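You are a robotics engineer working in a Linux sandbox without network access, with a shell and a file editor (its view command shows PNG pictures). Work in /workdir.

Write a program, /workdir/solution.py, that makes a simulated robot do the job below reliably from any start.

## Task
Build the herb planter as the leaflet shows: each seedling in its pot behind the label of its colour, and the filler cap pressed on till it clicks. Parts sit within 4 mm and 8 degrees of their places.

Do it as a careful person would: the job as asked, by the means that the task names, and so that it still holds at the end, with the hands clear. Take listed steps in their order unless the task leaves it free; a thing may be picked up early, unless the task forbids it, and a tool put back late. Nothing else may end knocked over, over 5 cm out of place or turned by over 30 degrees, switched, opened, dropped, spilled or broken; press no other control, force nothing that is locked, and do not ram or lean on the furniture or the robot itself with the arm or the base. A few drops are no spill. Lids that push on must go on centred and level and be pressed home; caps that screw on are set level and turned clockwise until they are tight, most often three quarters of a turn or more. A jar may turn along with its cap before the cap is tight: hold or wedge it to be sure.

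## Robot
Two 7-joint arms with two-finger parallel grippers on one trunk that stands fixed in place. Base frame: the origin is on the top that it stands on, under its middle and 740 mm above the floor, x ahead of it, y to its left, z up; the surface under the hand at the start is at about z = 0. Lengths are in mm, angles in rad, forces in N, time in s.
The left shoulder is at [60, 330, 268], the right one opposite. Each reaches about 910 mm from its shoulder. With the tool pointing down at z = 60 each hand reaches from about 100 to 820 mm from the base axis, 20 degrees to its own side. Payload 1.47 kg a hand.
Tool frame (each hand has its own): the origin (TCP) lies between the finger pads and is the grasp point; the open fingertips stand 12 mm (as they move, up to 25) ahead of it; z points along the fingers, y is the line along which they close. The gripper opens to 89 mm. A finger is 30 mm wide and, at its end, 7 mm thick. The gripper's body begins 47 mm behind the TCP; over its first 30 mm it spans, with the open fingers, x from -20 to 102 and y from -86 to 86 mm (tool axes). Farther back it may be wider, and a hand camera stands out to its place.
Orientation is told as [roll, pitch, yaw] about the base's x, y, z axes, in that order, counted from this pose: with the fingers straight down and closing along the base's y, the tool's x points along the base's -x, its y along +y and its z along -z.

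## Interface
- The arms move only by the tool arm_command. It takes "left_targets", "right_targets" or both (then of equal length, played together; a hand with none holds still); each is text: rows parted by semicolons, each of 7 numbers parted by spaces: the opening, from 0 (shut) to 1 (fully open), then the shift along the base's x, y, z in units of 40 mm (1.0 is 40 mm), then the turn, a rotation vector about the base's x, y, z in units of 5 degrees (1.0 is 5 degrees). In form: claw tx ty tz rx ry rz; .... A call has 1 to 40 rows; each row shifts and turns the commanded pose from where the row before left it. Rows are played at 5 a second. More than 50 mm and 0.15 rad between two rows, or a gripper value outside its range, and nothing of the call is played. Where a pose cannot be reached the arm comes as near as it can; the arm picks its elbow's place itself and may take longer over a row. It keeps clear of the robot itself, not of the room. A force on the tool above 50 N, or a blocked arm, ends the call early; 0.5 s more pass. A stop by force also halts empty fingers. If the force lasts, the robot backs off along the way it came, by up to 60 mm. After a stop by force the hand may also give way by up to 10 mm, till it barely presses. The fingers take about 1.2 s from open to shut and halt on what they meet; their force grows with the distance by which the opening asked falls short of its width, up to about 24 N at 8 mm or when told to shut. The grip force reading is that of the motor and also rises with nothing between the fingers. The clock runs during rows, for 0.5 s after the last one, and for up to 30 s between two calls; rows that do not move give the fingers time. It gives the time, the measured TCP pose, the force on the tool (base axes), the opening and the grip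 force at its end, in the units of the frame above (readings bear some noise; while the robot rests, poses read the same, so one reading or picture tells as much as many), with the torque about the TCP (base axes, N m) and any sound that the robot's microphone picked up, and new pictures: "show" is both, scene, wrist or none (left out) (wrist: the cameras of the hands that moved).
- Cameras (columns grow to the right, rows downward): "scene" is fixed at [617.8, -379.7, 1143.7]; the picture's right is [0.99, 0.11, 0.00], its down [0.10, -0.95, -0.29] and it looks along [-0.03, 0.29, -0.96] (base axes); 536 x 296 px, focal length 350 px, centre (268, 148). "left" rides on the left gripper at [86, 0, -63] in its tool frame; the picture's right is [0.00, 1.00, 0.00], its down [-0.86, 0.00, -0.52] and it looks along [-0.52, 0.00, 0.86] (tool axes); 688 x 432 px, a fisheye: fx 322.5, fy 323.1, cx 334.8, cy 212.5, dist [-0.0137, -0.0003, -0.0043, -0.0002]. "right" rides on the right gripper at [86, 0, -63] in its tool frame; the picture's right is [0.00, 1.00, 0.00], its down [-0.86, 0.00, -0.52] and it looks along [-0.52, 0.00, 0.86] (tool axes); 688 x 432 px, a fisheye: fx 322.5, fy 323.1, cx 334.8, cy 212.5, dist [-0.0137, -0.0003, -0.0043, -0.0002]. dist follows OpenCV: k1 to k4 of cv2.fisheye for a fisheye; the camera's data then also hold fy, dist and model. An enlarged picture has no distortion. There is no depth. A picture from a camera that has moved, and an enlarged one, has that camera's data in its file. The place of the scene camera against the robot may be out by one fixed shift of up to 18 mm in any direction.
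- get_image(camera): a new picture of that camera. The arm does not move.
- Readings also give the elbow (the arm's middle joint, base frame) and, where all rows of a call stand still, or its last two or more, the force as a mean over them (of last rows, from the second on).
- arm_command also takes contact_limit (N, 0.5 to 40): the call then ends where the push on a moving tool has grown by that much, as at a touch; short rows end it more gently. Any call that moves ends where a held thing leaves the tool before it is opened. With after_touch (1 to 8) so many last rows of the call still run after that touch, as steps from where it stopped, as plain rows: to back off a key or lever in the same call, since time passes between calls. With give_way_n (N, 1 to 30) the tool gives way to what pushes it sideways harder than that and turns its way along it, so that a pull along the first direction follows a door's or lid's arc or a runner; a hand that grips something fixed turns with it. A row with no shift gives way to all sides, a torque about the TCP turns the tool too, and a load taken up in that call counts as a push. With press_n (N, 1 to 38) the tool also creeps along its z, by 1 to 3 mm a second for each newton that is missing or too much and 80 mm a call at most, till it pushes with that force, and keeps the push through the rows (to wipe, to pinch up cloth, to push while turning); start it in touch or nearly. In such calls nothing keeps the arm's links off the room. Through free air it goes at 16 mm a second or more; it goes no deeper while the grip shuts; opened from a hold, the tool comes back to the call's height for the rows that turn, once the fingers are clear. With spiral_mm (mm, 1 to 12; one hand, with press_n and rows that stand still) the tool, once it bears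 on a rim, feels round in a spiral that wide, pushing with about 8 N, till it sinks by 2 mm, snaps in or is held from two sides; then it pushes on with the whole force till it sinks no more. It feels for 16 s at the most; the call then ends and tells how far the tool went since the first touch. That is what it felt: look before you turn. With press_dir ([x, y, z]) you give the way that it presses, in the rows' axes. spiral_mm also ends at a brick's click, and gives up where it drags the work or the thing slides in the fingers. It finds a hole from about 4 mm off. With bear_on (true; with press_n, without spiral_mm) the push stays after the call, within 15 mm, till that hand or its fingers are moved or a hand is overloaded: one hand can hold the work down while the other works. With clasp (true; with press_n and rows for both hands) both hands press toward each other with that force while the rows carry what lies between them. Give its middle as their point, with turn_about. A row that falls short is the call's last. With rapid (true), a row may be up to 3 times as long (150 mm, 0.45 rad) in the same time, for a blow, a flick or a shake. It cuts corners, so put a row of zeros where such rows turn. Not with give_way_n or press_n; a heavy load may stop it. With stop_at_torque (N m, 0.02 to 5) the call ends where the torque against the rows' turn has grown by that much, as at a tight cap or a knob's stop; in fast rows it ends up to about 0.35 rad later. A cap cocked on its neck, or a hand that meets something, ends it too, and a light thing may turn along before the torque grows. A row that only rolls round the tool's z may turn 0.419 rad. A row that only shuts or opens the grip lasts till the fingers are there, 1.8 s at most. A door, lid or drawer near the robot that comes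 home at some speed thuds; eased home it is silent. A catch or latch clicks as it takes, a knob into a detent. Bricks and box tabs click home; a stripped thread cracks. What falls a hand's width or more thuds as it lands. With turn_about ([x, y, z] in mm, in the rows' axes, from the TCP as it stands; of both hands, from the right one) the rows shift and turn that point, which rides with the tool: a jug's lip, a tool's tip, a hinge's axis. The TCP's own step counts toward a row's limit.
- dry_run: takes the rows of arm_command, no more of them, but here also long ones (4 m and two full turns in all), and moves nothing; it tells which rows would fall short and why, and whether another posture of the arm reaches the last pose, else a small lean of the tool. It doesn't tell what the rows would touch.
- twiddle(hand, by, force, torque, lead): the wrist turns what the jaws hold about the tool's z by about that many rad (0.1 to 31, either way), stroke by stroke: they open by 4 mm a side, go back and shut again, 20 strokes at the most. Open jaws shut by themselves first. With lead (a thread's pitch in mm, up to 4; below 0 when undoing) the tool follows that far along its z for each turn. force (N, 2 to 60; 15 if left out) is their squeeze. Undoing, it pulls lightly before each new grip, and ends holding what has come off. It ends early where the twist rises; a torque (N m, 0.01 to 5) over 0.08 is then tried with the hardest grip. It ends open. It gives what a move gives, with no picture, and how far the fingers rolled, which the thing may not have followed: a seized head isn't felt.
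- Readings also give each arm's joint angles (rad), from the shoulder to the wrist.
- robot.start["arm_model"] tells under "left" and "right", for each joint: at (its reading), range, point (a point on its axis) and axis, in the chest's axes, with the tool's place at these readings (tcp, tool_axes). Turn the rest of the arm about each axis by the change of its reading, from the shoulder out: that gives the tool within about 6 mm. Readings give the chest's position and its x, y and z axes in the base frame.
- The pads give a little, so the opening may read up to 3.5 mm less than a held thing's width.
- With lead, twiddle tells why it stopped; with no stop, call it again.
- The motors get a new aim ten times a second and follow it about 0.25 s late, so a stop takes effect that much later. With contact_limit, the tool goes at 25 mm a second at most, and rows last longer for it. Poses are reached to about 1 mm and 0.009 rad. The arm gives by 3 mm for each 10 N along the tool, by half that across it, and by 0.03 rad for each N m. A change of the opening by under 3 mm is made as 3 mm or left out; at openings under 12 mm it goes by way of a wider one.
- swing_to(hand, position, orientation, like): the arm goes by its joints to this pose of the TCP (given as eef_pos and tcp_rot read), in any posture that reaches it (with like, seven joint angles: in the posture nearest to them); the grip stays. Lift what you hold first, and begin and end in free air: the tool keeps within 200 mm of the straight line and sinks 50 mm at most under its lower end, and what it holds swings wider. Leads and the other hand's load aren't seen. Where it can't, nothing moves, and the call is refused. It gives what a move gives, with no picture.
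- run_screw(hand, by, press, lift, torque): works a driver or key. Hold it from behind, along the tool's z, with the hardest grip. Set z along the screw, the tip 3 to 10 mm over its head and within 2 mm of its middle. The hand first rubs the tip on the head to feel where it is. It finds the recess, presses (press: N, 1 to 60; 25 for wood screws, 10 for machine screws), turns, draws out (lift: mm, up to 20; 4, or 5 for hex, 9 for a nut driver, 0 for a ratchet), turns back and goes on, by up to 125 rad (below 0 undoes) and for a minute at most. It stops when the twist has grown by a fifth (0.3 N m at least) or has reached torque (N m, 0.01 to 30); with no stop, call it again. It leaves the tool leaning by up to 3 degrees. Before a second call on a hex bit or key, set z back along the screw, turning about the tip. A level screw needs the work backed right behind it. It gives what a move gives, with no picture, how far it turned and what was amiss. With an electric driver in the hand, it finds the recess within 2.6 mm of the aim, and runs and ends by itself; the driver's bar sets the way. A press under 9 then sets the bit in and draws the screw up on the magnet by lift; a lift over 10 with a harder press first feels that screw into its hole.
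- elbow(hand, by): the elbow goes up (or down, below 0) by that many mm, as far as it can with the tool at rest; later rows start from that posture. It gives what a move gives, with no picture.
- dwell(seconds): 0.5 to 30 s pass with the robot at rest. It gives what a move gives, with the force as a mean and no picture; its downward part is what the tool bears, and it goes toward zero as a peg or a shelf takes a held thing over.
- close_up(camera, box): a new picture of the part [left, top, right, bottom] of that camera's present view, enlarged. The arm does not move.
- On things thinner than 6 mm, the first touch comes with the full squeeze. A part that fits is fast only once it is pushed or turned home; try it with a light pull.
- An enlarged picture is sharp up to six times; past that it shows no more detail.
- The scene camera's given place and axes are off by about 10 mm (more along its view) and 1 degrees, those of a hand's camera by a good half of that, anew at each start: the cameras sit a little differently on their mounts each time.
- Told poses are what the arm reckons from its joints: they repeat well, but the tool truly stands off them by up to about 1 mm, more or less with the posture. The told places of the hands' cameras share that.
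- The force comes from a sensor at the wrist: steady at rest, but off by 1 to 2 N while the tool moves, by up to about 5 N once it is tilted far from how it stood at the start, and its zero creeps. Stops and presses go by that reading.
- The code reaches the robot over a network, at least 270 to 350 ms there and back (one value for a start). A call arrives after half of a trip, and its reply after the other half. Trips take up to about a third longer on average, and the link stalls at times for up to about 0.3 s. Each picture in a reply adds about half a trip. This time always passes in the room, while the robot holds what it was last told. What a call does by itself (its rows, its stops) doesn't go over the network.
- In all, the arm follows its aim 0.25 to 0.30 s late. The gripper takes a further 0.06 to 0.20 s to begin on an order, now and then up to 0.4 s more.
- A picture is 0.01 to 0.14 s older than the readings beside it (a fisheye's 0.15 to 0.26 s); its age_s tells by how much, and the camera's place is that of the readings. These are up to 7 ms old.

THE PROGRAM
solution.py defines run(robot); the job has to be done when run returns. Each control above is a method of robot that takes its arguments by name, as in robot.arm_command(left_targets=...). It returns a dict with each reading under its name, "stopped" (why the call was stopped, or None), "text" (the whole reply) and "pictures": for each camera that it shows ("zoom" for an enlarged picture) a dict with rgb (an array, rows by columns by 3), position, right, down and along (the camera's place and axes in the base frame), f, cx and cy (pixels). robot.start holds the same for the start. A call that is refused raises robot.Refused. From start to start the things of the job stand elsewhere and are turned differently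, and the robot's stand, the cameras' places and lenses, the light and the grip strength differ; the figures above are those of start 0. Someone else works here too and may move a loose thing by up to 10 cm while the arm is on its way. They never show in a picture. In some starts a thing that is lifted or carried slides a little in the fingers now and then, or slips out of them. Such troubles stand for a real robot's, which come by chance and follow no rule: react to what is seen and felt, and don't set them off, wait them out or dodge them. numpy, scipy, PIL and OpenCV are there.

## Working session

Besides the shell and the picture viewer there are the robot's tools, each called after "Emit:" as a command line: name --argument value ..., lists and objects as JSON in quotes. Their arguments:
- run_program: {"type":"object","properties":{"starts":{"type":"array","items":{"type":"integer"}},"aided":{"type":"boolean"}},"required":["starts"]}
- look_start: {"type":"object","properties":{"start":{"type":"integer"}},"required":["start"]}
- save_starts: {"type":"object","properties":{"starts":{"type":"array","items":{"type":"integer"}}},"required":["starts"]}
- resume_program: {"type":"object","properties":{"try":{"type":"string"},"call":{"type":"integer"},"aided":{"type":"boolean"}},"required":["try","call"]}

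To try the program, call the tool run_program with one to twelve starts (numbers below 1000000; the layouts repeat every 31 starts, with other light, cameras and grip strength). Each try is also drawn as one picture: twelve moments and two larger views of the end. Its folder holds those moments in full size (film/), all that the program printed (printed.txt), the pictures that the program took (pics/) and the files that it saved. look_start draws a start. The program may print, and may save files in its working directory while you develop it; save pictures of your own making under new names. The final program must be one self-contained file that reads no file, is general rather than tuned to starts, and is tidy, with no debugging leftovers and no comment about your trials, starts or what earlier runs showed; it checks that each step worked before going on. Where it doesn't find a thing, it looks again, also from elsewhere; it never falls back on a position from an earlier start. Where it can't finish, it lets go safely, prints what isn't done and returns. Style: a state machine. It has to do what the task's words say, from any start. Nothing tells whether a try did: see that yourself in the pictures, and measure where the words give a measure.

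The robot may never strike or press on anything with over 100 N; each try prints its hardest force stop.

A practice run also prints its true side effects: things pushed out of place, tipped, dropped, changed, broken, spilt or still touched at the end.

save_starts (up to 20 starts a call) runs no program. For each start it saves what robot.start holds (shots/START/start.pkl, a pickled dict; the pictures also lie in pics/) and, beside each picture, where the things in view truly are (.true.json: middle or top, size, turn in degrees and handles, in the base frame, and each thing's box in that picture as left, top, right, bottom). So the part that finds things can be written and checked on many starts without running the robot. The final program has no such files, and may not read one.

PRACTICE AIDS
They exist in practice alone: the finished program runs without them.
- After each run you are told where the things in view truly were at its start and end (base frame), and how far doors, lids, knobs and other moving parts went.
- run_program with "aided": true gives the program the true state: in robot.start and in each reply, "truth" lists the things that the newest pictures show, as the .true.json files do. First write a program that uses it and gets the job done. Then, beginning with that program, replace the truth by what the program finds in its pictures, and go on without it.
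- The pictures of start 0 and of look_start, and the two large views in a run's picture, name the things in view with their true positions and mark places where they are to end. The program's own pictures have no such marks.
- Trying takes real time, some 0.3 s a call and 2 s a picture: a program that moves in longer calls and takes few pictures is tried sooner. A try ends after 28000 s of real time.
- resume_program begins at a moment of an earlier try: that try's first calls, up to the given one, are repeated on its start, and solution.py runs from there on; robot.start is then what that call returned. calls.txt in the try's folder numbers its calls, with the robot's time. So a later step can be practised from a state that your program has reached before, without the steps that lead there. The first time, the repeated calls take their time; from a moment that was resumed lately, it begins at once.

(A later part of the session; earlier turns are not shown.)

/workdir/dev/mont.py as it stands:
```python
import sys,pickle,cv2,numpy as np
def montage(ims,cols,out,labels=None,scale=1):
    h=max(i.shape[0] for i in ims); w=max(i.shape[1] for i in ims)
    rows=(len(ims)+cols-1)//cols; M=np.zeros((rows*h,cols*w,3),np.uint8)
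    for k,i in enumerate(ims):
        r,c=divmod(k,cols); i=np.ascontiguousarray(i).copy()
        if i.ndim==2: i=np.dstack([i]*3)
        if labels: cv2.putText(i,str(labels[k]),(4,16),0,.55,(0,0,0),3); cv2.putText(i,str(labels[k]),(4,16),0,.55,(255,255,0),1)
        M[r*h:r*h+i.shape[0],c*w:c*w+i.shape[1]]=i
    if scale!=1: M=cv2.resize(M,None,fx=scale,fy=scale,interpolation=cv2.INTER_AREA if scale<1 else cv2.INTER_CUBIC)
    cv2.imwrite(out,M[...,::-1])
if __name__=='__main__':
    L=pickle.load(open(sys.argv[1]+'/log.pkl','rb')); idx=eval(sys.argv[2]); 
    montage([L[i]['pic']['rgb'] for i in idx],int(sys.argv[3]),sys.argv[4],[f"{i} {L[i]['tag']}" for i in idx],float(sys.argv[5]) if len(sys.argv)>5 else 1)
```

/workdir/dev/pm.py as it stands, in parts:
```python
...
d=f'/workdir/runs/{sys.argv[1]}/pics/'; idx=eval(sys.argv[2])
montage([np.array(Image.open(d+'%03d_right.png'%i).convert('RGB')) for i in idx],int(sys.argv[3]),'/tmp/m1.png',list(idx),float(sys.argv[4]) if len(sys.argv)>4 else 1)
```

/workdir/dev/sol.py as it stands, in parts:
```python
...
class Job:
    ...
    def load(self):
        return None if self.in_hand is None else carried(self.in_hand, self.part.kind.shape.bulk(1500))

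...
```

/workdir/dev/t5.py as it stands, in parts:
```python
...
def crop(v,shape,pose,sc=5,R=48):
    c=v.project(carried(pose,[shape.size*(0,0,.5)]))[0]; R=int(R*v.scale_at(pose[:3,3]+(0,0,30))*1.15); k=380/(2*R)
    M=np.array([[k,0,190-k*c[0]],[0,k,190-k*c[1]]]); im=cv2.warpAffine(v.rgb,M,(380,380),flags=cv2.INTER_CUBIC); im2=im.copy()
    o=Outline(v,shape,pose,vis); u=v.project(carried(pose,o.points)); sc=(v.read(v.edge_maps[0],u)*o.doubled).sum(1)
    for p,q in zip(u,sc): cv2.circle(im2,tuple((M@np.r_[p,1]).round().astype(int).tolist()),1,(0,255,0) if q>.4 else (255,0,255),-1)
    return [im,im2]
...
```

Emit:
run_program --starts '[88,89,90,91,92,93]'

```text
start 88: the program ran to its end; ended at 819 s after 425 calls; force stops 0; side effects: none; picture: runs/051_start88/film.png
truly, at the start (base frame, mm): glazed trough middle [379.0, -173.0, 34.0], turned -98.0 degrees; planter deck middle [430.0, 41.0, 32.0], turned 0.0 degrees; clay herb pot middle [225.0, 71.0, 30.0], turned 0.0 degrees; sweet basil seedling middle [620.0, -24.0, 44.0], turned 0.0 degrees; sweet basil label middle [692.0, -119.0, 31.0], turned 0.0 degrees; herb cloche middle [130.0, 151.0, 45.0], turned 171.0 degrees; clay herb pot middle [225.0, -24.0, 30.0], turned 0.0 degrees; red perilla seedling middle [620.0, -119.0, 44.0], turned 0.0 degrees; red perilla label middle [692.0, 71.0, 31.0], turned 0.0 degrees; herb cloche middle [126.0, 44.0, 50.0], turned -1.0 degrees; clay herb pot middle [225.0, -119.0, 30.0], turned 0.0 degrees; golden marjoram seedling middle [620.0, 71.0, 44.0], turned 0.0 degrees; golden marjoram label middle [692.0, -24.0, 31.0], turned 0.0 degrees; herb cloche middle [115.0, -119.0, 50.0], turned 0.0 degrees; water gauge middle [765.0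, 26.0, 48.0], turned 0.0 degrees; filler cap middle [765.0, -74.0, 20.0], turned 0.0 degrees
truly, at the end (base frame, mm): glazed trough middle [429.0, -276.0, 25.0], turned -180.0 degrees; planter deck middle [430.0, -275.0, 52.0], turned 0.0 degrees; clay herb pot middle [335.0, -261.0, 42.0], turned 0.0 degrees; sweet basil seedling middle [336.0, -261.0, 60.0], turned 1.0 degrees; sweet basil label middle [334.0, -314.0, 69.0], turned 0.0 degrees; herb cloche middle [474.0, -261.0, 88.0], turned 157.0 degrees; clay herb pot middle [404.0, -261.0, 42.0], turned 0.0 degrees; red perilla seedling middle [403.0, -261.0, 60.0], turned 3.0 degrees; red perilla label middle [405.0, -313.0, 69.0], turned 0.0 degrees; herb cloche middle [336.0, -261.0, 88.0], turned 0.0 degrees; clay herb pot middle [474.0, -261.0, 42.0], turned 0.0 degrees; golden marjoram seedling middle [474.0, -261.0, 60.0], turned 1.0 degrees; golden marjoram label middle [475.0, -313.0, 69.0], turned 0.0 degrees; herb cloche middle [403.0, -261.0, 88.0], turned 1.0 degrees; water gauge middle [534.0, -249.0, 58.0], turned 0.0 degrees; filler cap middle [534.0, -297.0, 62.0], turned 45.0 degrees
The herb planter is built.

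start 89: the program ran to its end; ended at 785 s after 414 calls; force stops 0; side effects: none; picture: runs/051_start89/film.png
truly, at the start (base frame, mm): glazed trough middle [416.0, -207.0, 32.0], turned 105.0 degrees; planter deck middle [430.0, 41.0, 32.0], turned 0.0 degrees; clay herb pot middle [225.0, 71.0, 30.0], turned 0.0 degrees; sweet basil seedling middle [608.0, -22.0, 44.0], turned 66.0 degrees; sweet basil label middle [692.0, -119.0, 31.0], turned 0.0 degrees; herb cloche middle [109.0, 56.0, 50.0], turned -130.0 degrees; clay herb pot middle [225.0, -24.0, 30.0], turned 0.0 degrees; red perilla seedling middle [620.0, -119.0, 44.0], turned 0.0 degrees; red perilla label middle [692.0, 71.0, 31.0], turned 0.0 degrees; herb cloche middle [158.0, 149.0, 40.0], turned -30.0 degrees; clay herb pot middle [225.0, -119.0, 30.0], turned 0.0 degrees; golden marjoram seedling middle [601.0, 71.0, 44.0], turned 69.0 degrees; golden marjoram label middle [692.0, -24.0, 31.0], turned 0.0 degrees; herb cloche middle [167.0, -200.0, 40.0], turned 100.0 degrees; water gauge middle [765.0, 26.0, 48.0], turned 0.0 degrees; filler cap middle [765.0, -74.0, 20.0], turned 0.0 degrees
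truly, at the end (base frame, mm): glazed trough middle [433.0, -284.0, 25.0], turned 180.0 degrees; planter deck middle [434.0, -285.0, 52.0], turned 0.0 degrees; clay herb pot middle [340.0, -270.0, 42.0], turned -1.0 degrees; sweet basil seedling middle [340.0, -271.0, 60.0], turned 66.0 degrees; sweet basil label middle [339.0, -322.0, 69.0], turned 0.0 degrees; herb cloche middle [341.0, -271.0, 88.0], turned -130.0 degrees; clay herb pot middle [409.0, -271.0, 42.0], turned -1.0 degrees; red perilla seedling middle [409.0, -271.0, 60.0], turned -1.0 degrees; red perilla label middle [409.0, -321.0, 69.0], turned 0.0 degrees; herb cloche middle [410.0, -271.0, 88.0], turned -31.0 degrees; clay herb pot middle [480.0, -271.0, 42.0], turned 5.0 degrees; golden marjoram seedling middle [479.0, -272.0, 60.0], turned 72.0 degrees; golden marjoram label middle [479.0, -321.0, 69.0], turned 0.0 degrees; herb cloche middle [480.0, -272.0, 88.0], turned 100.0 degrees; water gauge middle [539.0, -259.0, 58.0], turned 0.0 degrees; filler cap middle [538.0, -307.0, 62.0], turned 45.0 degrees
The herb planter is built.

start 90: the program ran to its end; ended at 764 s after 413 calls; force stops 0; side effects: none; picture: runs/051_start90/film.png
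truly, at the start (base frame, mm): glazed trough middle [430.0, -96.0, 35.0], turned 0.0 degrees; planter deck middle [430.0, 41.0, 32.0], turned 0.0 degrees; clay herb pot middle [225.0, 71.0, 30.0], turned 0.0 degrees; sweet basil seedling middle [610.0, -33.0, 44.0], turned 20.0 degrees; sweet basil label middle [692.0, -119.0, 31.0], turned 0.0 degrees; herb cloche middle [124.0, 103.0, 50.0], turned 32.0 degrees; clay herb pot middle [225.0, -24.0, 30.0], turned 0.0 degrees; red perilla seedling middle [620.0, -119.0, 44.0], turned 0.0 degrees; red perilla label middle [692.0, 71.0, 31.0], turned 0.0 degrees; herb cloche middle [115.0, -24.0, 50.0], turned 0.0 degrees; clay herb pot middle [225.0, -119.0, 30.0], turned 0.0 degrees; golden marjoram seedling middle [620.0, 71.0, 44.0], turned 0.0 degrees; golden marjoram label middle [692.0, -24.0, 31.0], turned 0.0 degrees; herb cloche middle [83.0, -213.0, 40.0], turned 67.0 degrees; water gauge middle [765.0, 26.0, 48.0], turned 0.0 degrees; filler cap middle [765.0, -74.0, 20.0], turned 0.0 degrees
truly, at the end (base frame, mm): glazed trough middle [429.0, -275.0, 25.0], turned 1.0 degrees; planter deck middle [430.0, -275.0, 52.0], turned 1.0 degrees; clay herb pot middle [336.0, -261.0, 42.0], turned 1.0 degrees; sweet basil seedling middle [336.0, -262.0, 60.0], turned 22.0 degrees; sweet basil label middle [336.0, -313.0, 69.0], turned 0.0 degrees; herb cloche middle [337.0, -261.0, 88.0], turned 33.0 degrees; clay herb pot middle [406.0, -262.0, 42.0], turned 1.0 degrees; red perilla seedling middle [406.0, -263.0, 60.0], turned 0.0 degrees; red perilla label middle [406.0, -311.0, 69.0], turned 1.0 degrees; herb cloche middle [406.0, -262.0, 88.0], turned 1.0 degrees; clay herb pot middle [476.0, -261.0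, 42.0], turned 1.0 degrees; golden marjoram seedling middle [475.0, -261.0, 60.0], turned -1.0 degrees; golden marjoram label middle [476.0, -312.0, 69.0], turned 1.0 degrees; herb cloche middle [476.0, -262.0, 88.0], turned 67.0 degrees; water gauge middle [535.0, -248.0, 58.0], turned 1.0 degrees; filler cap middle [535.0, -296.0, 62.0], turned -26.0 degrees
The herb planter is built.

start 91: the program ran to its end; ended at 854 s after 452 calls; force stops 0; side effects: none; picture: runs/051_start91/film.png
truly, at the start (base frame, mm): glazed trough middle [430.0, -96.0, 35.0], turned 0.0 degrees; planter deck middle [430.0, 41.0, 32.0], turned 0.0 degrees; clay herb pot middle [225.0, 71.0, 30.0], turned 0.0 degrees; sweet basil seedling middle [620.0, -24.0, 44.0], turned 0.0 degrees; sweet basil label middle [692.0, -119.0, 31.0], turned 0.0 degrees; herb cloche middle [196.0, 154.0, 45.0], turned 88.0 degrees; clay herb pot middle [225.0, -24.0, 30.0], turned 0.0 degrees; red perilla seedling middle [620.0, -119.0, 44.0], turned 0.0 degrees; red perilla label middle [692.0, 71.0, 31.0], turned 0.0 degrees; herb cloche middle [103.0, 73.0, 50.0], turned 82.0 degrees; clay herb pot middle [225.0, -119.0, 30.0], turned 0.0 degrees; golden marjoram seedling middle [620.0, 71.0, 44.0], turned 0.0 degrees; golden marjoram label middle [692.0, -24.0, 31.0], turned 0.0 degrees; herb cloche middle [119.0, -211.0, 40.0], turned -53.0 degrees; water gauge middle [765.0, 26.0, 48.0], turned 0.0 degrees; filler cap middle [765.0, -74.0, 20.0], turned 0.0 degrees
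truly, at the end (base frame, mm): glazed trough middle [436.0, -283.0, 25.0], turned 0.0 degrees; planter deck middle [437.0, -283.0, 52.0], turned 0.0 degrees; clay herb pot middle [343.0, -269.0, 42.0], turned -7.0 degrees; sweet basil seedling middle [342.0, -269.0, 60.0], turned -1.0 degrees; sweet basil label middle [342.0, -319.0, 69.0], turned 0.0 degrees; herb cloche middle [482.0, -270.0, 88.0], turned 175.0 degrees; clay herb pot middle [413.0, -270.0, 42.0], turned 0.0 degrees; red perilla seedling middle [414.0, -270.0, 60.0], turned 0.0 degrees; red perilla label middle [412.0, -321.0, 69.0], turned 0.0 degrees; herb cloche middle [344.0, -269.0, 88.0], turned 81.0 degrees; clay herb pot middle [481.0, -270.0, 42.0], turned -2.0 degrees; golden marjoram seedling middle [482.0, -270.0, 60.0], turned -1.0 degrees; golden marjoram label middle [482.0, -322.0, 69.0], turned 0.0 degrees; herb cloche middle [413.0, -270.0, 88.0], turned -54.0 degrees; water gauge middle [541.0, -258.0, 58.0], turned 0.0 degrees; filler cap middle [541.0, -306.0, 62.0], turned -16.0 degrees
The cloche has slipped from the fingers.
The herb planter is built.

start 92: the program ran to its end; ended at 821 s after 437 calls; force stops 0; side effects: none; picture: runs/051_start92/film.png
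truly, at the start (base frame, mm): glazed trough middle [430.0, -96.0, 35.0], turned 0.0 degrees; planter deck middle [430.0, 41.0, 32.0], turned 0.0 degrees; clay herb pot middle [225.0, 71.0, 30.0], turned 0.0 degrees; sweet basil seedling middle [620.0, -24.0, 44.0], turned 0.0 degrees; sweet basil label middle [692.0, -119.0, 31.0], turned 0.0 degrees; herb cloche middle [96.0, 187.0, 28.0], turned -163.0 degrees; clay herb pot middle [225.0, -24.0, 30.0], turned 0.0 degrees; red perilla seedling middle [620.0, -119.0, 44.0], turned 0.0 degrees; red perilla label middle [692.0, 71.0, 31.0], turned 0.0 degrees; herb cloche middle [115.0, -24.0, 50.0], turned 0.0 degrees; clay herb pot middle [225.0, -119.0, 30.0], turned 0.0 degrees; golden marjoram seedling middle [620.0, 71.0, 44.0], turned 0.0 degrees; golden marjoram label middle [692.0, -24.0, 31.0], turned 0.0 degrees; herb cloche middle [115.0, -119.0, 50.0], turned 0.0 degrees; water gauge middle [765.0, 26.0, 48.0], turned 0.0 degrees; filler cap middle [783.0, -73.0, 20.0], turned 44.0 degrees
truly, at the end (base frame, mm): glazed trough middle [423.0, -278.0, 25.0], turned 0.0 degrees; planter deck middle [424.0, -278.0, 52.0], turned 1.0 degrees; clay herb pot middle [329.0, -264.0, 42.0], turned 0.0 degrees; sweet basil seedling middle [330.0, -265.0, 60.0], turned 1.0 degrees; sweet basil label middle [329.0, -315.0, 69.0], turned 1.0 degrees; herb cloche middle [470.0, -263.0, 88.0], turned -131.0 degrees; clay herb pot middle [399.0, -264.0, 42.0], turned 4.0 degrees; red perilla seedling middle [399.0, -265.0, 60.0], turned 0.0 degrees; red perilla label middle [399.0, -315.0, 69.0], turned 0.0 degrees; herb cloche middle [329.0, -265.0, 88.0], turned 0.0 degrees; clay herb pot middle [469.0,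 -263.0, 42.0], turned 0.0 degrees; golden marjoram seedling middle [468.0, -264.0, 60.0], turned 0.0 degrees; golden marjoram label middle [469.0, -313.0, 69.0], turned 0.0 degrees; herb cloche middle [400.0, -264.0, 88.0], turned 1.0 degrees; water gauge middle [528.0, -251.0, 58.0], turned 1.0 degrees; filler cap middle [528.0, -299.0, 62.0], turned 74.0 degrees
The herb planter is built.

start 93: the program ran to its end; ended at 764 s after 421 calls; force stops 0; side effects: none; picture: runs/051_start93/film.png
truly, at the start (base frame, mm): glazed trough middle [418.0, -192.0, 33.0], turned 99.0 degrees; planter deck middle [430.0, 41.0, 32.0], turned 0.0 degrees; clay herb pot middle [225.0, 71.0, 30.0], turned 0.0 degrees; sweet basil seedling middle [620.0, -24.0, 44.0], turned 0.0 degrees; sweet basil label middle [692.0, -119.0, 31.0], turned 0.0 degrees; herb cloche middle [148.0, 98.0, 50.0], turned 40.0 degrees; clay herb pot middle [225.0, -24.0, 30.0], turned 0.0 degrees; red perilla seedling middle [620.0, -119.0, 44.0], turned 0.0 degrees; red perilla label middle [692.0, 71.0, 31.0], turned 0.0 degrees; herb cloche middle [115.0, -24.0, 50.0], turned 0.0 degrees; clay herb pot middle [225.0, -119.0, 30.0], turned 0.0 degrees; golden marjoram seedling middle [620.0, 71.0, 44.0], turned 0.0 degrees; golden marjoram label middle [692.0, -24.0, 31.0], turned 0.0 degrees; herb cloche middle [115.0, -119.0, 50.0], turned 0.0 degrees; water gauge middle [765.0, 26.0, 48.0], turned 0.0 degrees; filler cap middle [765.0, -74.0, 20.0], turned 0.0 degrees
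truly, at the end (base frame, mm): glazed trough middle [432.0, -273.0, 25.0], turned 0.0 degrees; planter deck middle [432.0, -273.0, 52.0], turned 0.0 degrees; clay herb pot middle [337.0, -258.0, 42.0], turned 0.0 degrees; sweet basil seedling middle [337.0, -258.0, 60.0], turned -1.0 degrees; sweet basil label middle [337.0, -309.0, 69.0], turned 0.0 degrees; herb cloche middle [336.0, -259.0, 88.0], turned 40.0 degrees; clay herb pot middle [407.0, -259.0, 42.0], turned 3.0 degrees; red perilla seedling middle [406.0, -260.0, 60.0], turned 1.0 degrees; red perilla label middle [406.0, -309.0, 69.0], turned 0.0 degrees; herb cloche middle [407.0, -259.0, 88.0], turned 0.0 degrees; clay herb pot middle [477.0, -259.0, 42.0], turned -1.0 degrees; golden marjoram seedling middle [477.0, -260.0, 60.0], turned 2.0 degrees; golden marjoram label middle [477.0, -311.0, 69.0], turned 0.0 degrees; herb cloche middle [477.0, -259.0, 88.0], turned 0.0 degrees; water gauge middle [536.0, -248.0, 58.0], turned -1.0 degrees; filler cap middle [535.0, -296.0, 62.0], turned 44.0 degrees
The herb planter is built.
```

```bash
cd /workdir; cmp solution.py dev/final_v9.py && echo same_v9; ls runs | tail -8; for s in 88 89 90 91 92 93; do echo == $s; tail -5 runs/051_start$s/printed.txt; done
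```

```text
same_v9
048_start73
049_start73
051_start88
051_start89
051_start90
051_start91
051_start92
051_start93
== 88
The herb planter is built.
== 89
The herb planter is built.
== 90
The herb planter is built.
== 91
The cloche has slipped from the fingers.
The herb planter is built.
== 92
The herb planter is built.
== 93
The herb planter is built.
```

Emit:
run_program --starts '[94,95,96,97,98,99]'

```text
start 94: the program ran to its end; ended at 2006 s after 1038 calls; force stops 0; side effects: none; picture: runs/052_start94/film.png
truly, at the start (base frame, mm): glazed trough middle [383.0, -182.0, 34.0], turned -110.0 degrees; planter deck middle [430.0, 41.0, 32.0], turned 0.0 degrees; clay herb pot middle [226.0, 85.0, 30.0], turned -40.0 degrees; sweet basil seedling middle [620.0, -24.0, 44.0], turned 0.0 degrees; sweet basil label middle [692.0, -119.0, 31.0], turned 0.0 degrees; herb cloche middle [101.0, 153.0, 45.0], turned -169.0 degrees; clay herb pot middle [225.0, -24.0, 30.0], turned 0.0 degrees; red perilla seedling middle [620.0, -119.0, 44.0], turned 0.0 degrees; red perilla label middle [692.0, 71.0, 31.0], turned 0.0 degrees; herb cloche middle [115.0, -24.0, 50.0], turned 0.0 degrees; clay herb pot middle [225.0, -119.0, 30.0], turned 0.0 degrees; golden marjoram seedling middle [620.0, 71.0, 44.0], turned 0.0 degrees; golden marjoram label middle [692.0, -24.0, 31.0], turned 0.0 degrees; herb cloche middle [115.0, -119.0, 50.0], turned 0.0 degrees; water gauge middle [765.0, 26.0, 48.0], turned 0.0 degrees; filler cap middle [765.0, -74.0, 20.0], turned 0.0 degrees
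truly, at the end (base frame, mm): glazed trough middle [430.0, -277.0, 25.0], turned 179.0 degrees; planter deck middle [429.0, -277.0, 52.0], turned -1.0 degrees; clay herb pot middle [403.0, -262.0, 42.0], turned -39.0 degrees; sweet basil seedling middle [334.0, -262.0, 60.0], turned 0.0 degrees; sweet basil label middle [333.0, -311.0, 69.0], turned -1.0 degrees; herb cloche middle [403.0, -262.0, 88.0], turned -178.0 degrees; clay herb pot middle [334.0, -261.0, 42.0], turned -5.0 degrees; red perilla seedling middle [403.0, -261.0, 60.0], turned 5.0 degrees; red perilla label middle [403.0, -312.0, 69.0], turned -1.0 degrees; herb cloche middle [335.0, -261.0, 88.0], turned -8.0 degrees; clay herb pot middle [474.0, -263.0, 42.0], turned -12.0 degrees; golden marjoram seedling middle [476.0, -264.0, 60.0], turned -12.0 degrees; golden marjoram label middle [473.0, -313.0, 69.0], turned -1.0 degrees; herb cloche middle [474.0, -263.0, 88.0], turned -14.0 degrees; water gauge middle [533.0, -253.0, 58.0], turned -12.0 degrees; filler cap middle [532.0, -300.0, 62.0], turned -14.0 degrees
The deck is set down for a new grip.
The deck is set down for a new grip.
The cap is set down for a new grip.
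The herb planter is built.

start 95: the program ran to its end; ended at 851 s after 460 calls; force stops 0; side effects: none; picture: runs/052_start95/film.png
truly, at the start (base frame, mm): glazed trough middle [430.0, -96.0, 35.0], turned 0.0 degrees; planter deck middle [430.0, 41.0, 32.0], turned 0.0 degrees; clay herb pot middle [225.0, 71.0, 30.0], turned 0.0 degrees; sweet basil seedling middle [620.0, -24.0, 44.0], turned 0.0 degrees; sweet basil label middle [692.0, -119.0, 31.0], turned 0.0 degrees; herb cloche middle [114.0, 116.0, 50.0], turned -66.0 degrees; clay herb pot middle [225.0, -24.0, 30.0], turned 0.0 degrees; red perilla seedling middle [620.0, -119.0, 44.0], turned 0.0 degrees; red perilla label middle [692.0, 71.0, 31.0], turned 0.0 degrees; herb cloche middle [115.0, -24.0, 50.0], turned 0.0 degrees; clay herb pot middle [225.0, -119.0, 30.0], turned 0.0 degrees; golden marjoram seedling middle [620.0, 71.0, 44.0], turned 0.0 degrees; golden marjoram label middle [692.0, -24.0, 31.0], turned 0.0 degrees; herb cloche middle [58.0, -200.0, 40.0], turned -10.0 degrees; water gauge middle [765.0, 26.0, 48.0], turned 0.0 degrees; filler cap middle [765.0, -74.0, 20.0], turned 0.0 degrees
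truly, at the end (base frame, mm): glazed trough middle [434.0, -269.0, 25.0], turned 0.0 degrees; planter deck middle [435.0, -270.0, 52.0], turned 0.0 degrees; clay herb pot middle [340.0, -256.0, 42.0], turned 1.0 degrees; sweet basil seedling middle [340.0, -256.0, 60.0], turned 0.0 degrees; sweet basil label middle [340.0, -308.0, 69.0], turned 1.0 degrees; herb cloche middle [411.0, -256.0, 88.0], turned -56.0 degrees; clay herb pot middle [410.0, -256.0, 42.0], turned 0.0 degrees; red perilla seedling middle [410.0, -256.0, 60.0], turned 1.0 degrees; red perilla label middle [410.0, -306.0, 69.0], turned 0.0 degrees; herb cloche middle [341.0, -255.0, 88.0], turned 0.0 degrees; clay herb pot middle [480.0, -254.0, 42.0], turned 0.0 degrees; golden marjoram seedling middle [480.0, -255.0, 60.0], turned 0.0 degrees; golden marjoram label middle [480.0, -307.0, 69.0], turned 0.0 degrees; herb cloche middle [480.0, -255.0, 88.0], turned -10.0 degrees; water gauge middle [538.0, -243.0, 58.0], turned 1.0 degrees; filler cap middle [539.0, -291.0, 62.0], turned 40.0 degrees
The cloche has slipped from the fingers.
The herb planter is built.

start 96: the program ran to its end; ended at 1429 s after 680 calls; force stops 0; side effects: none; picture: runs/052_start96/film.png
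truly, at the start (base frame, mm): glazed trough middle [430.0, -96.0, 35.0], turned 0.0 degrees; planter deck middle [430.0, 41.0, 32.0], turned 0.0 degrees; clay herb pot middle [225.0, 71.0, 30.0], turned 0.0 degrees; sweet basil seedling middle [603.0, -14.0, 44.0], turned -27.0 degrees; sweet basil label middle [692.0, -119.0, 31.0], turned 0.0 degrees; herb cloche middle [138.0, 101.0, 50.0], turned 4.0 degrees; clay herb pot middle [225.0, -24.0, 30.0], turned 0.0 degrees; red perilla seedling middle [620.0, -119.0, 44.0], turned 0.0 degrees; red perilla label middle [692.0, 71.0, 31.0], turned 0.0 degrees; herb cloche middle [115.0, -24.0, 50.0], turned 0.0 degrees; clay herb pot middle [225.0, -119.0, 30.0], turned 0.0 degrees; golden marjoram seedling middle [620.0, 71.0, 44.0], turned 0.0 degrees; golden marjoram label middle [692.0, -24.0, 31.0], turned 0.0 degrees; herb cloche middle [115.0, -119.0, 50.0], turned 0.0 degrees; water gauge middle [765.0, 26.0, 48.0], turned 0.0 degrees; filler cap middle [779.0, -73.0, 20.0], turned -54.0 degrees
truly, at the end (base frame, mm): glazed trough middle [437.0, -278.0, 25.0], turned 1.0 degrees; planter deck middle [438.0, -278.0, 52.0], turned 0.0 degrees; clay herb pot middle [344.0, -264.0, 42.0], turned 0.0 degrees; sweet basil seedling middle [345.0, -264.0, 60.0], turned -26.0 degrees; sweet basil label middle [343.0, -315.0, 69.0], turned 1.0 degrees; herb cloche middle [344.0, -264.0, 88.0], turned 4.0 degrees; clay herb pot middle [414.0, -264.0, 42.0], turned 0.0 degrees; red perilla seedling middle [414.0, -265.0, 60.0], turned 2.0 degrees; red perilla label middle [390.0, -309.0, 68.0], turned 174.0 degrees; herb cloche middle [414.0, -263.0, 88.0], turned 0.0 degrees; clay herb pot middle [483.0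, -265.0, 42.0], turned 0.0 degrees; golden marjoram seedling middle [483.0, -264.0, 60.0], turned 0.0 degrees; golden marjoram label middle [692.0, -24.0, 31.0], turned 0.0 degrees; herb cloche middle [484.0, -264.0, 88.0], turned 0.0 degrees; water gauge middle [765.0, 26.0, 48.0], turned 0.0 degrees; filler cap middle [779.0, -73.0, 20.0], turned -54.0 degrees
The purple label does not sit as it should.
The purple label does not sit as it should.
The purple label has slipped from the fingers.
The purple label has slipped from the fingers.
The purple label does not sit as it should.
Cannot go on: the purple label will not go into its place
Not done: purple label, yellow label, gauge, cap, the cap's click

start 97: the program ran to its end; ended at 844 s after 435 calls; force stops 0; side effects: none; picture: runs/052_start97/film.png
truly, at the start (base frame, mm): glazed trough middle [416.0, -184.0, 34.0], turned -83.0 degrees; planter deck middle [430.0, 41.0, 32.0], turned 0.0 degrees; clay herb pot middle [225.0, 71.0, 30.0], turned 0.0 degrees; sweet basil seedling middle [620.0, -24.0, 44.0], turned 0.0 degrees; sweet basil label middle [692.0, -119.0, 31.0], turned 0.0 degrees; herb cloche middle [115.0, 71.0, 50.0], turned 0.0 degrees; clay herb pot middle [225.0, -24.0, 30.0], turned 0.0 degrees; red perilla seedling middle [620.0, -119.0, 44.0], turned 0.0 degrees; red perilla label middle [692.0, 71.0, 31.0], turned 0.0 degrees; herb cloche middle [75.0, 152.0, 45.0], turned 83.0 degrees; clay herb pot middle [225.0, -119.0, 30.0], turned 0.0 degrees; golden marjoram seedling middle [635.0, 86.0, 44.0], turned -165.0 degrees; golden marjoram label middle [692.0, -24.0, 31.0], turned 0.0 degrees; herb cloche middle [115.0, -119.0, 50.0], turned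 0.0 degrees; water gauge middle [765.0, 26.0, 48.0], turned 0.0 degrees; filler cap middle [765.0, -74.0, 20.0], turned 0.0 degrees
truly, at the end (base frame, mm): glazed trough middle [431.0, -276.0, 25.0], turned -180.0 degrees; planter deck middle [432.0, -276.0, 52.0], turned 0.0 degrees; clay herb pot middle [337.0, -263.0, 42.0], turned 2.0 degrees; sweet basil seedling middle [337.0, -263.0, 60.0], turned 3.0 degrees; sweet basil label middle [337.0, -312.0, 69.0], turned 0.0 degrees; herb cloche middle [338.0, -263.0, 88.0], turned 2.0 degrees; clay herb pot middle [407.0, -262.0, 42.0], turned 0.0 degrees; red perilla seedling middle [407.0, -262.0, 60.0], turned -2.0 degrees; red perilla label middle [407.0, -313.0, 69.0], turned 0.0 degrees; herb cloche middle [478.0, -262.0, 88.0], turned 83.0 degrees; clay herb pot middle [477.0, -261.0, 42.0], turned 0.0 degrees; golden marjoram seedling middle [477.0, -261.0, 60.0], turned -168.0 degrees; golden marjoram label middle [477.0, -311.0, 69.0], turned 0.0 degrees; herb cloche middle [407.0, -262.0, 88.0], turned 0.0 degrees; water gauge middle [536.0, -249.0, 58.0], turned 1.0 degrees; filler cap middle [536.0, -297.0, 62.0], turned -15.0 degrees
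The yellow seedling has slipped from the fingers.
The herb planter is built.

start 98: the program ran to its end; ended at 931 s after 474 calls; force stops 0; side effects: none; picture: runs/052_start98/film.png
truly, at the start (base frame, mm): glazed trough middle [378.0, -171.0, 34.0], turned 84.0 degrees; planter deck middle [430.0, 41.0, 32.0], turned 0.0 degrees; clay herb pot middle [225.0, 71.0, 30.0], turned 0.0 degrees; sweet basil seedling middle [620.0, -24.0, 44.0], turned 0.0 degrees; sweet basil label middle [692.0, -119.0, 31.0], turned 0.0 degrees; herb cloche middle [59.0, 154.0, 44.0], turned 46.0 degrees; clay herb pot middle [225.0, -24.0, 30.0], turned 0.0 degrees; red perilla seedling middle [620.0, -119.0, 44.0], turned 0.0 degrees; red perilla label middle [692.0, 71.0, 31.0], turned 0.0 degrees; herb cloche middle [115.0, -24.0, 50.0], turned 0.0 degrees; clay herb pot middle [225.0, -119.0, 30.0], turned 0.0 degrees; golden marjoram seedling middle [607.0, 75.0, 44.0], turned -156.0 degrees; golden marjoram label middle [692.0, -24.0, 31.0], turned 0.0 degrees; herb cloche middle [171.0, -216.0, 40.0], turned -1.0 degrees; water gauge middle [765.0, 26.0, 48.0], turned 0.0 degrees; filler cap middle [765.0, -74.0, 20.0], turned 0.0 degrees
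truly, at the end (base frame, mm): glazed trough middle [424.0, -276.0, 25.0], turned 0.0 degrees; planter deck middle [425.0, -277.0, 52.0], turned 1.0 degrees; clay herb pot middle [399.0, -262.0, 42.0], turned 0.0 degrees; sweet basil seedling middle [330.0, -265.0, 60.0], turned 1.0 degrees; sweet basil label middle [330.0, -314.0, 69.0], turned 1.0 degrees; herb cloche middle [470.0, -263.0, 88.0], turned 59.0 degrees; clay herb pot middle [470.0, -263.0, 42.0], turned -78.0 degrees; red perilla seedling middle [398.0, -263.0, 60.0], turned -1.0 degrees; red perilla label middle [401.0, -314.0, 69.0], turned 1.0 degrees; herb cloche middle [328.0, -264.0, 88.0], turned -3.0 degrees; clay herb pot middle [329.0, -265.0, 42.0], turned -1.0 degrees; golden marjoram seedling middle [470.0, -262.0, 60.0], turned -156.0 degrees; golden marjoram label middle [470.0, -314.0, 69.0], turned 1.0 degrees; herb cloche middle [398.0, -263.0, 88.0], turned 0.0 degrees; water gauge middle [528.0, -249.0, 58.0], turned 3.0 degrees; filler cap middle [529.0, -297.0, 62.0], turned -15.0 degrees
The pot has slipped from the fingers.
The herb planter is built.

start 99: the program ran to its end; ended at 834 s after 453 calls; force stops 0; side effects: none; picture: runs/052_start99/film.png
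truly, at the start (base frame, mm): glazed trough middle [430.0, -96.0, 35.0], turned 0.0 degrees; planter deck middle [430.0, 41.0, 32.0], turned 0.0 degrees; clay herb pot middle [225.0, 71.0, 30.0], turned 0.0 degrees; sweet basil seedling middle [620.0, -24.0, 44.0], turned 0.0 degrees; sweet basil label middle [692.0, -119.0, 31.0], turned 0.0 degrees; herb cloche middle [140.0, 65.0, 50.0], turned 153.0 degrees; clay herb pot middle [225.0, -24.0, 30.0], turned 0.0 degrees; red perilla seedling middle [620.0, -119.0, 44.0], turned 0.0 degrees; red perilla label middle [692.0, 71.0, 31.0], turned 0.0 degrees; herb cloche middle [155.0, 154.0, 45.0], turned -2.0 degrees; clay herb pot middle [225.0, -119.0, 30.0], turned 0.0 degrees; golden marjoram seedling middle [620.0, 71.0, 44.0], turned 0.0 degrees; golden marjoram label middle [692.0, -24.0, 31.0], turned 0.0 degrees; herb cloche middle [115.0, -119.0, 50.0], turned 0.0 degrees; water gauge middle [765.0, 26.0, 48.0], turned 0.0 degrees; filler cap middle [741.0, -83.0, 20.0], turned 83.0 degrees
truly, at the end (base frame, mm): glazed trough middle [427.0, -284.0, 25.0], turned 1.0 degrees; planter deck middle [428.0, -284.0, 52.0], turned 1.0 degrees; clay herb pot middle [333.0, -273.0, 42.0], turned 1.0 degrees; sweet basil seedling middle [334.0, -273.0, 60.0], turned 1.0 degrees; sweet basil label middle [334.0, -323.0, 69.0], turned 1.0 degrees; herb cloche middle [333.0, -273.0, 88.0], turned 154.0 degrees; clay herb pot middle [403.0, -271.0, 42.0], turned 1.0 degrees; red perilla seedling middle [405.0, -271.0, 60.0], turned 3.0 degrees; red perilla label middle [404.0, -322.0, 69.0], turned 1.0 degrees; herb cloche middle [404.0, -271.0, 88.0], turned -1.0 degrees; clay herb pot middle [473.0,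 -269.0, 42.0], turned 1.0 degrees; golden marjoram seedling middle [474.0, -270.0, 60.0], turned 1.0 degrees; golden marjoram label middle [474.0, -321.0, 69.0], turned 1.0 degrees; herb cloche middle [474.0, -269.0, 88.0], turned 1.0 degrees; water gauge middle [532.0, -256.0, 58.0], turned 3.0 degrees; filler cap middle [533.0, -304.0, 62.0], turned 55.0 degrees
The herb planter is built.
```

```bash
cd /workdir; cmp solution.py dev/final_v9.py && echo same_v9; cat runs/052_start96/printed.txt; ls runs/052_start96/pics | grep png | tr '\n' ' ' | sed 's/_right.png//g'; echo; cat dev/pm.py
```

```text
same_v9
The purple label does not sit as it should.
The purple label does not sit as it should.
The purple label has slipped from the fingers.
The purple label has slipped from the fingers.
The purple label does not sit as it should.
Cannot go on: the purple label will not go into its place
Not done: purple label, yellow label, gauge, cap, the cap's click
000_left.png 000 000_scene.png 010 016 020 023 029 032 038 042 046 050 054 060 062 067 069 073 075 081 085 087 092 095 098 100 106 110 113 117 119 122 124 130 133 137 139 143 145 149 151 157 160 162 167 169 172 174 180 184 188 192 194 203 205 210 212 214 216 222 225 227 232 234 236 238 244 247 249 253 255 258 260 265 269 273 277 279 283 285 288 290 295 299 301 306 308 311 313 318 323 325 329 331 334 337 342 346 348 352 354 358 360 365 369 371 376 378 381 383 388 391 395 399 401 405 407 410 412 418 421 424 428 430 435 437 440 444 447 450 455 457 461 463 466 469 473 477 480 483 493 496 499 502 505 515 518 521 524 527 537 540 543 546 549 559 562 565 568 572 581 584 587 590 594 603 606 609 612 615 625 628 631 634 637 647 650 653 656 659 669 672 675 678 681 690 694 697 700 703 712 715 718 722 725 734 737 740 
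import sys,numpy as np
from PIL import Image
from mont import montage
d=f'/workdir/runs/{sys.argv[1]}/pics/'; idx=eval(sys.argv[2])
montage([np.array(Image.open(d+'%03d_right.png'%i).convert('RGB')) for i in idx],int(sys.argv[3]),'/tmp/m1.png',list(idx),float(sys.argv[4]) if len(sys.argv)>4 else 1)
```

View /workdir/runs/052_start96/film.png

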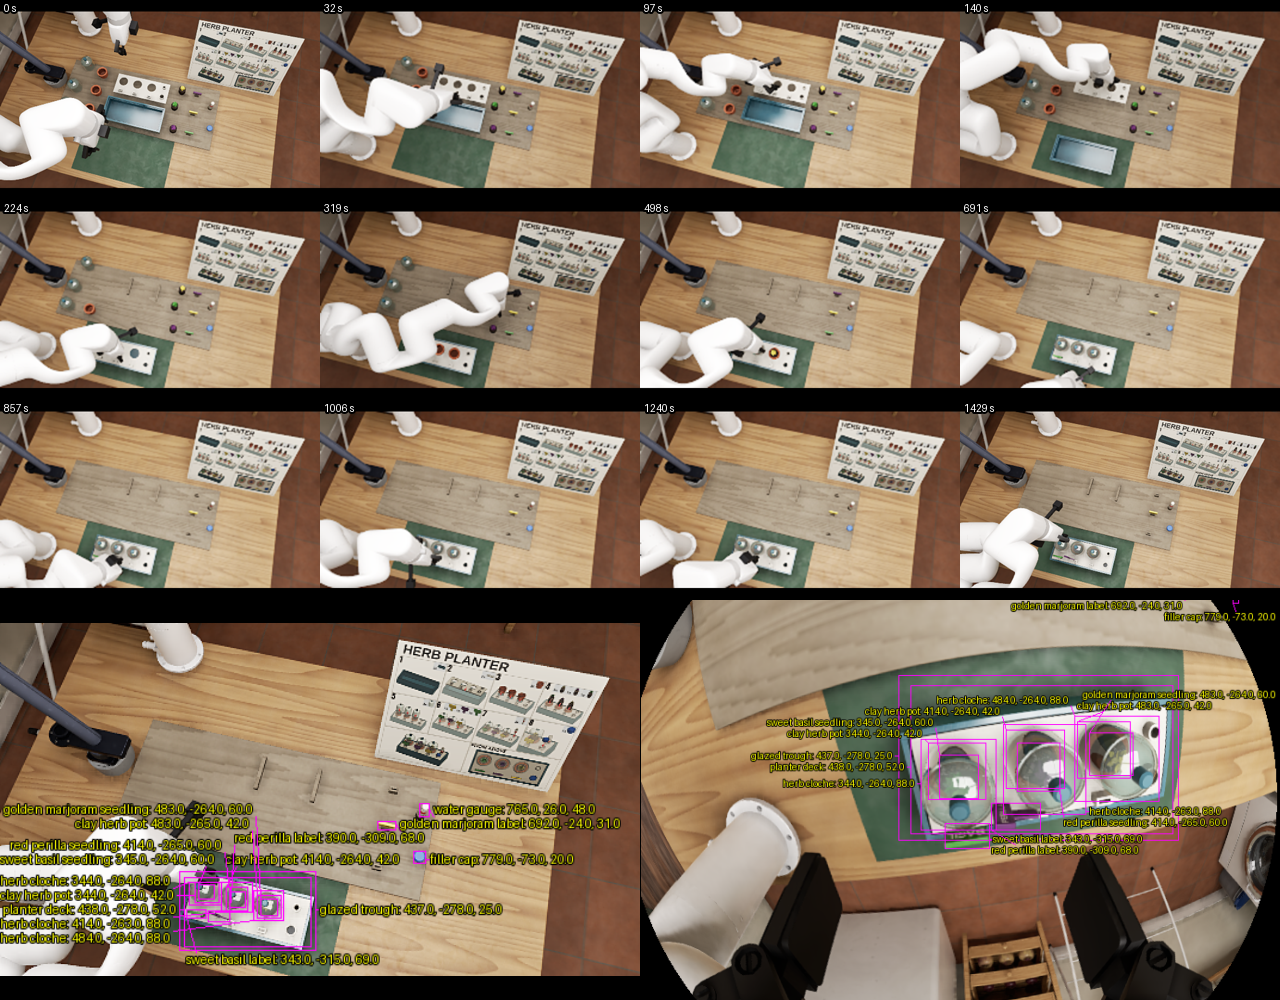

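```bash
cd /workdir/dev; python3 pm.py 052_start96 "[358,360,365,369,371,376,378,381,383,388,391,395]" 3 0.72
```

```text
(no output)
```

View /tmp/m1.png

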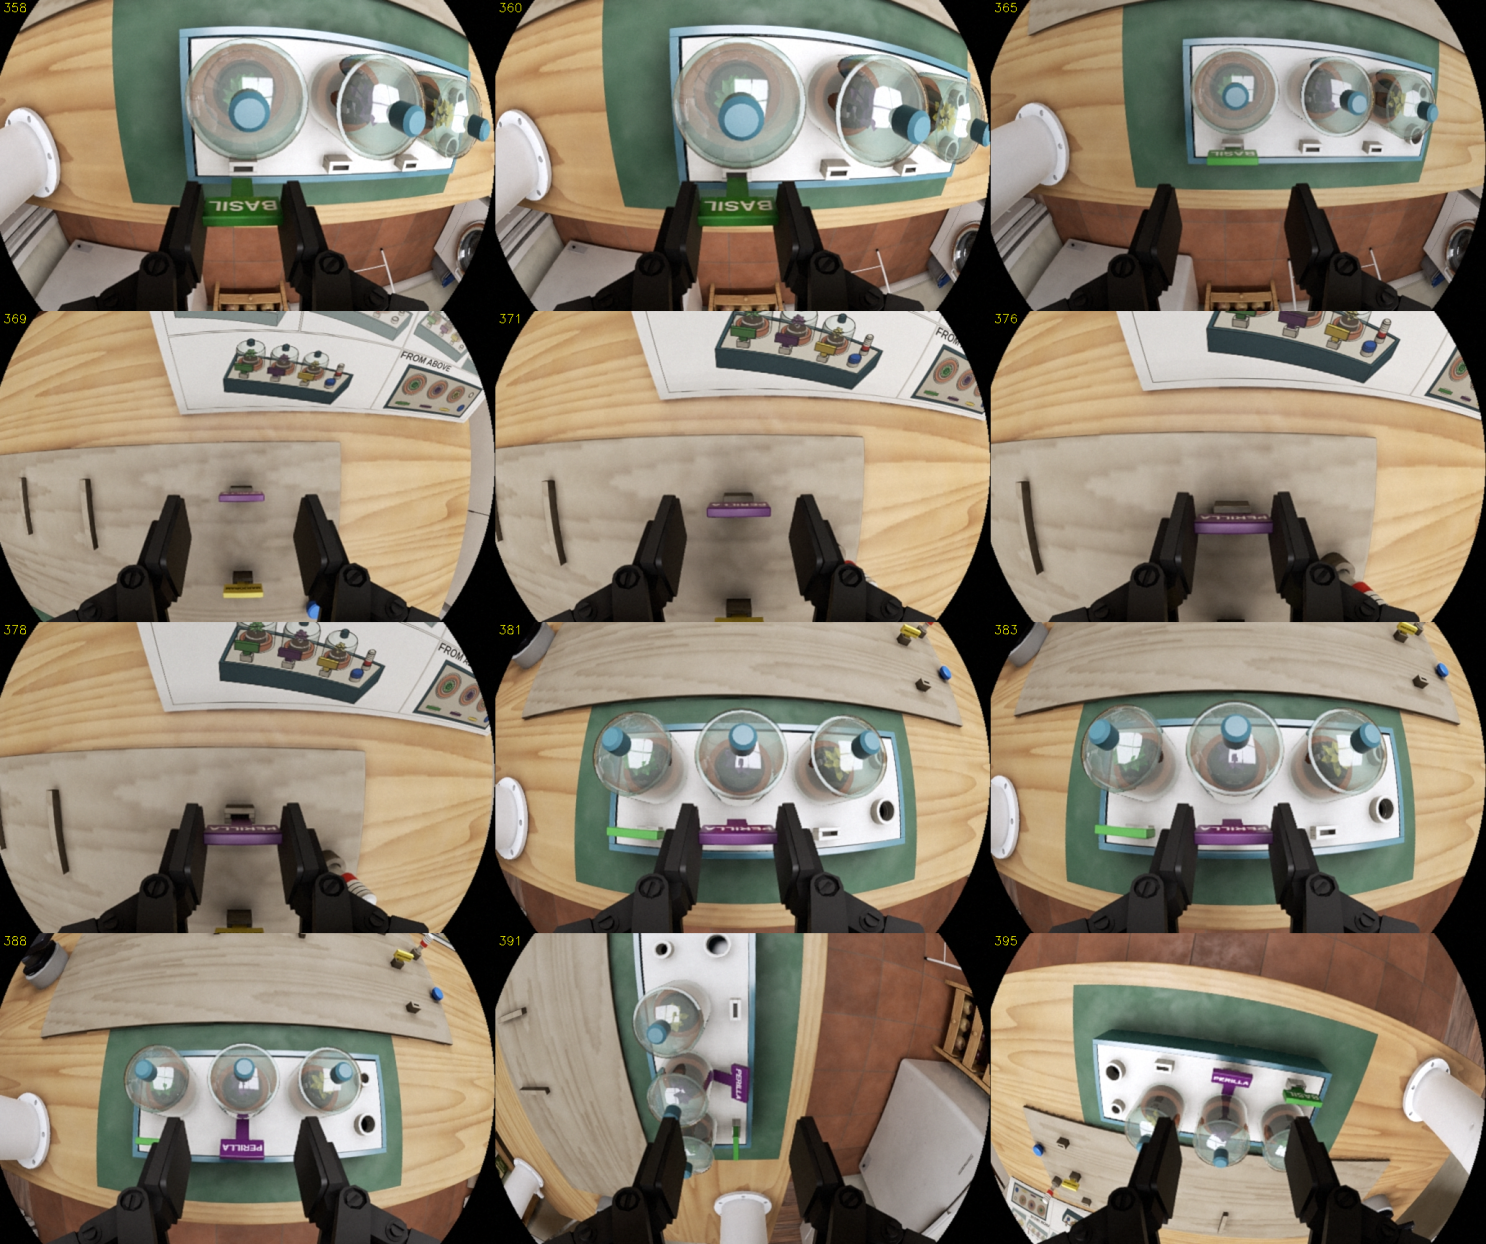

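```bash
cd /workdir/dev; cat > /tmp/z.py <<'EOF'
import numpy as np, json
from PIL import Image
from mont import montage
d='/workdir/runs/052_start96/pics/'
ims=[];idx=[376,378,381,383]
for i in idx:
    im=Image.open(d+'%03d_right.png'%i).convert('RGB').crop((255,235,415,335)).resize((720,450),Image.BICUBIC)
    ims.append(np.array(im))
    j=json.load(open(d+'%03d_right.json'%i)); print(i,{k:(np.round(v,3).tolist() if not isinstance(v,str) else v) for k,v in j.items() if k in('position','along','age_s')})
montage(ims,2,'/tmp/m1.png',idx,1)
EOF
PYTHONPATH=. python3 /tmp/z.py; cat src/30_shapes.py | head -150
```

```text
# ---------------------------------------------------------------------------------------------------- shapes

COLOURS = {  # ranges of hue (degrees), saturation and brightness (0 to 1)
    'glass': ((48, 185), (0.03, 0.27), (0.15, 1)),
    'clay': ((2, 25), (0.36, 1), (0.12, 1)),
    'red': ((-18, 14), (0.25, 1), (0.15, 1)),
    'yellow': ((45, 75), (0.16, 1), (0.25, 1)),
    'green': ((78, 128), (0.25, 1), (0.10, 1)),
    'teal': ((170, 212), (0.14, 1), (0.08, 1)),
    'blue': ((198, 245), (0.20, 1), (0.12, 1)),
    'purple': ((265, 338), (0.14, 1), (0.08, 1)),
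    'soil': ((-180, 180), (0, 1), (0, 0.40)),
    'white': ((-180, 180), (0, 0.085), (0.5, 1)),
    'pale': ((-180, 180), (0, 0.22), (0.3, 1)),
    'mat': ((100, 170), (0.10, 0.55), (0.15, 0.9)),
}
MATERIALS = ['air', *COLOURS, 'plain']
OPAQUE = MATERIALS.index('glass') + 1


class Shape:
    """A part's solid as a grid of coloured cells, and the edges that it shows. Its origin is the middle of its foot."""

    def __init__(self, length, width, height):
        self.size = np.array([length, width, height], float)
        self.middle = self.size * (0, 0, 0.5)
        self.cell, self.edge_step = (1.0, 3.0) if length > 100 else (0.5, 1.5)
        self.corner = self.size * (-0.5, -0.5, 0) - 2 * self.cell
        self.cells = np.zeros(np.ceil(self.size / self.cell).astype(int) + 4, np.uint8)
        index = np.indices(self.cells.shape, sparse=True)
        self.x, self.y, self.z = (start + (i + 0.5) * self.cell for start, i in zip(self.corner, index))
        self.creases, self.flanks = [], []

    def line(self, start, end):
        """Points of a straight edge, each followed by the edge's direction."""
        way = np.subtract(end, start)
        count = int(norm(way) / self.edge_step) + 1
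        return np.c_[start + (np.arange(count)[:, None] + 0.5) / count * way, np.tile(way / norm(way), (count, 1))]

    def ring(self, radius, z, x=0, y=0):
        angle = np.linspace(0, 2 * np.pi, int(max(20, 2 * np.pi * radius / self.edge_step)), endpoint=False)
        cos, sin = np.cos(angle), np.sin(angle)
        self.creases.append(np.c_[x + radius * cos, y + radius * sin, 0 * cos + z, -sin, cos, 0 * cos])
        return self

    def turned(self, material, profile, x=0, y=0, rounded=(), edged=True):
        """Adds a round piece from (radius, z) pairs; those listed in rounded show no crease. Air cuts away."""
        radii, heights = np.array(profile, float).T
        inside = np.hypot(self.x - x, self.y - y) < np.interp(self.z, heights, radii, left=0, right=0)
        self.cells[inside] = MATERIALS.index(material)
        for i, (radius, z) in enumerate(profile if edged else ()):
            if i not in rounded:
                self.ring(radius, z, x, y)
            if i and material != 'air' and z - heights[i - 1] > 3:
                self.flanks.append((x, y, radii[i - 1], heights[i - 1], radius, z))
        return self

    def block(self, material, length, width, bottom, top, x=0, y=0, edges=('bottom', 'upright', 'top')):
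        inside = (abs(self.x - x) < length / 2) & (abs(self.y - y) < width / 2) & (self.z > bottom) & (self.z < top)
        self.cells[inside] = MATERIALS.index(material)
        corners = [(x + i * length / 2, y + j * width / 2) for i, j in ((1, 1), (-1, 1), (-1, -1), (1, -1))]
        for a, b in zip(corners, corners[1:] + corners[:1]):
            ends = {'bottom': ((*a, bottom), (*b, bottom)), 'upright': ((*a, bottom), (*a, top)),
                    'top': ((*a, top), (*b, top))}
            self.creases += [self.line(*ends[name]) for name in edges]
        return self

    def edges(self, eye):
        """Points and directions of all creases, and of the round pieces' outlines as seen from the eye."""
        edges = list(self.creases)
        for x, y, r0, z0, r1, z1 in self.flanks:
            bearing = np.arctan2(eye[1] - y, eye[0] - x)
            cosine = (r0 + (r1 - r0) * (eye[2] - z0) / (z1 - z0)) / max(np.hypot(eye[0] - x, eye[1] - y), 1e-6)
            for angle in bearing + np.arccos(cosine) * np.array([-1, 1]) if abs(cosine) < 1 else ():
                cos, sin = np.cos(angle), np.sin(angle)
                edges.append(self.line((x + r0 * cos, y + r0 * sin, z0), (x + r1 * cos, y + r1 * sin, z1)))
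        return np.vstack(edges)

    @cached_property
    def core(self):
        return binary_erosion(self.cells > 0)

    def hides(self, points, eye):
        """Which of these points lie behind the shape itself."""
        rays = (eye - points) / norm(eye - points, axis=1, keepdims=True)
        steps = self.cell * np.r_[1.2:12:1.5, 13:90:3]
        index = ((points[:, None] + rays[:, None] * steps[:, None] - self.corner) / self.cell).astype(int)
        index = np.clip(index, 0, np.array(self.cells.shape) - 1)
        return self.core[index[..., 0], index[..., 1], index[..., 2]].any(axis=1)

    @cached_property
    def surface(self):
        """Points all over the shape in random order, each followed by its material's number."""
        solid = self.cells > 0
        index = np.random.default_rng(0).permutation(np.argwhere(solid & ~binary_erosion(solid)))
        return np.c_[self.corner + (index + 0.5) * self.cell, self.cells[tuple(index.T)]]

    @cached_property
    def skin(self):
        """A few points of the surface for each of its colours. Glass shows its tint only toward its middle."""
        found = {name: self.surface[self.surface[:, 3] == MATERIALS.index(name), :3][:300] for name in COLOURS}
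        found['glass'] = 0.55 * found['glass'][:100] + 0.45 * self.middle
        return {name: points for name, points in found.items() if len(points)}

    def bulk(self, count):
        return self.surface[:count, :3]
Traceback (most recent call last):
  File "/tmp/z.py", line 3, in <module>
    from mont import montage
  File "/workdir/dev/mont.py", line 1, in <module>
    import sys,pickle,cv2,numpy as np
ModuleNotFoundError: No module named 'cv2'
```

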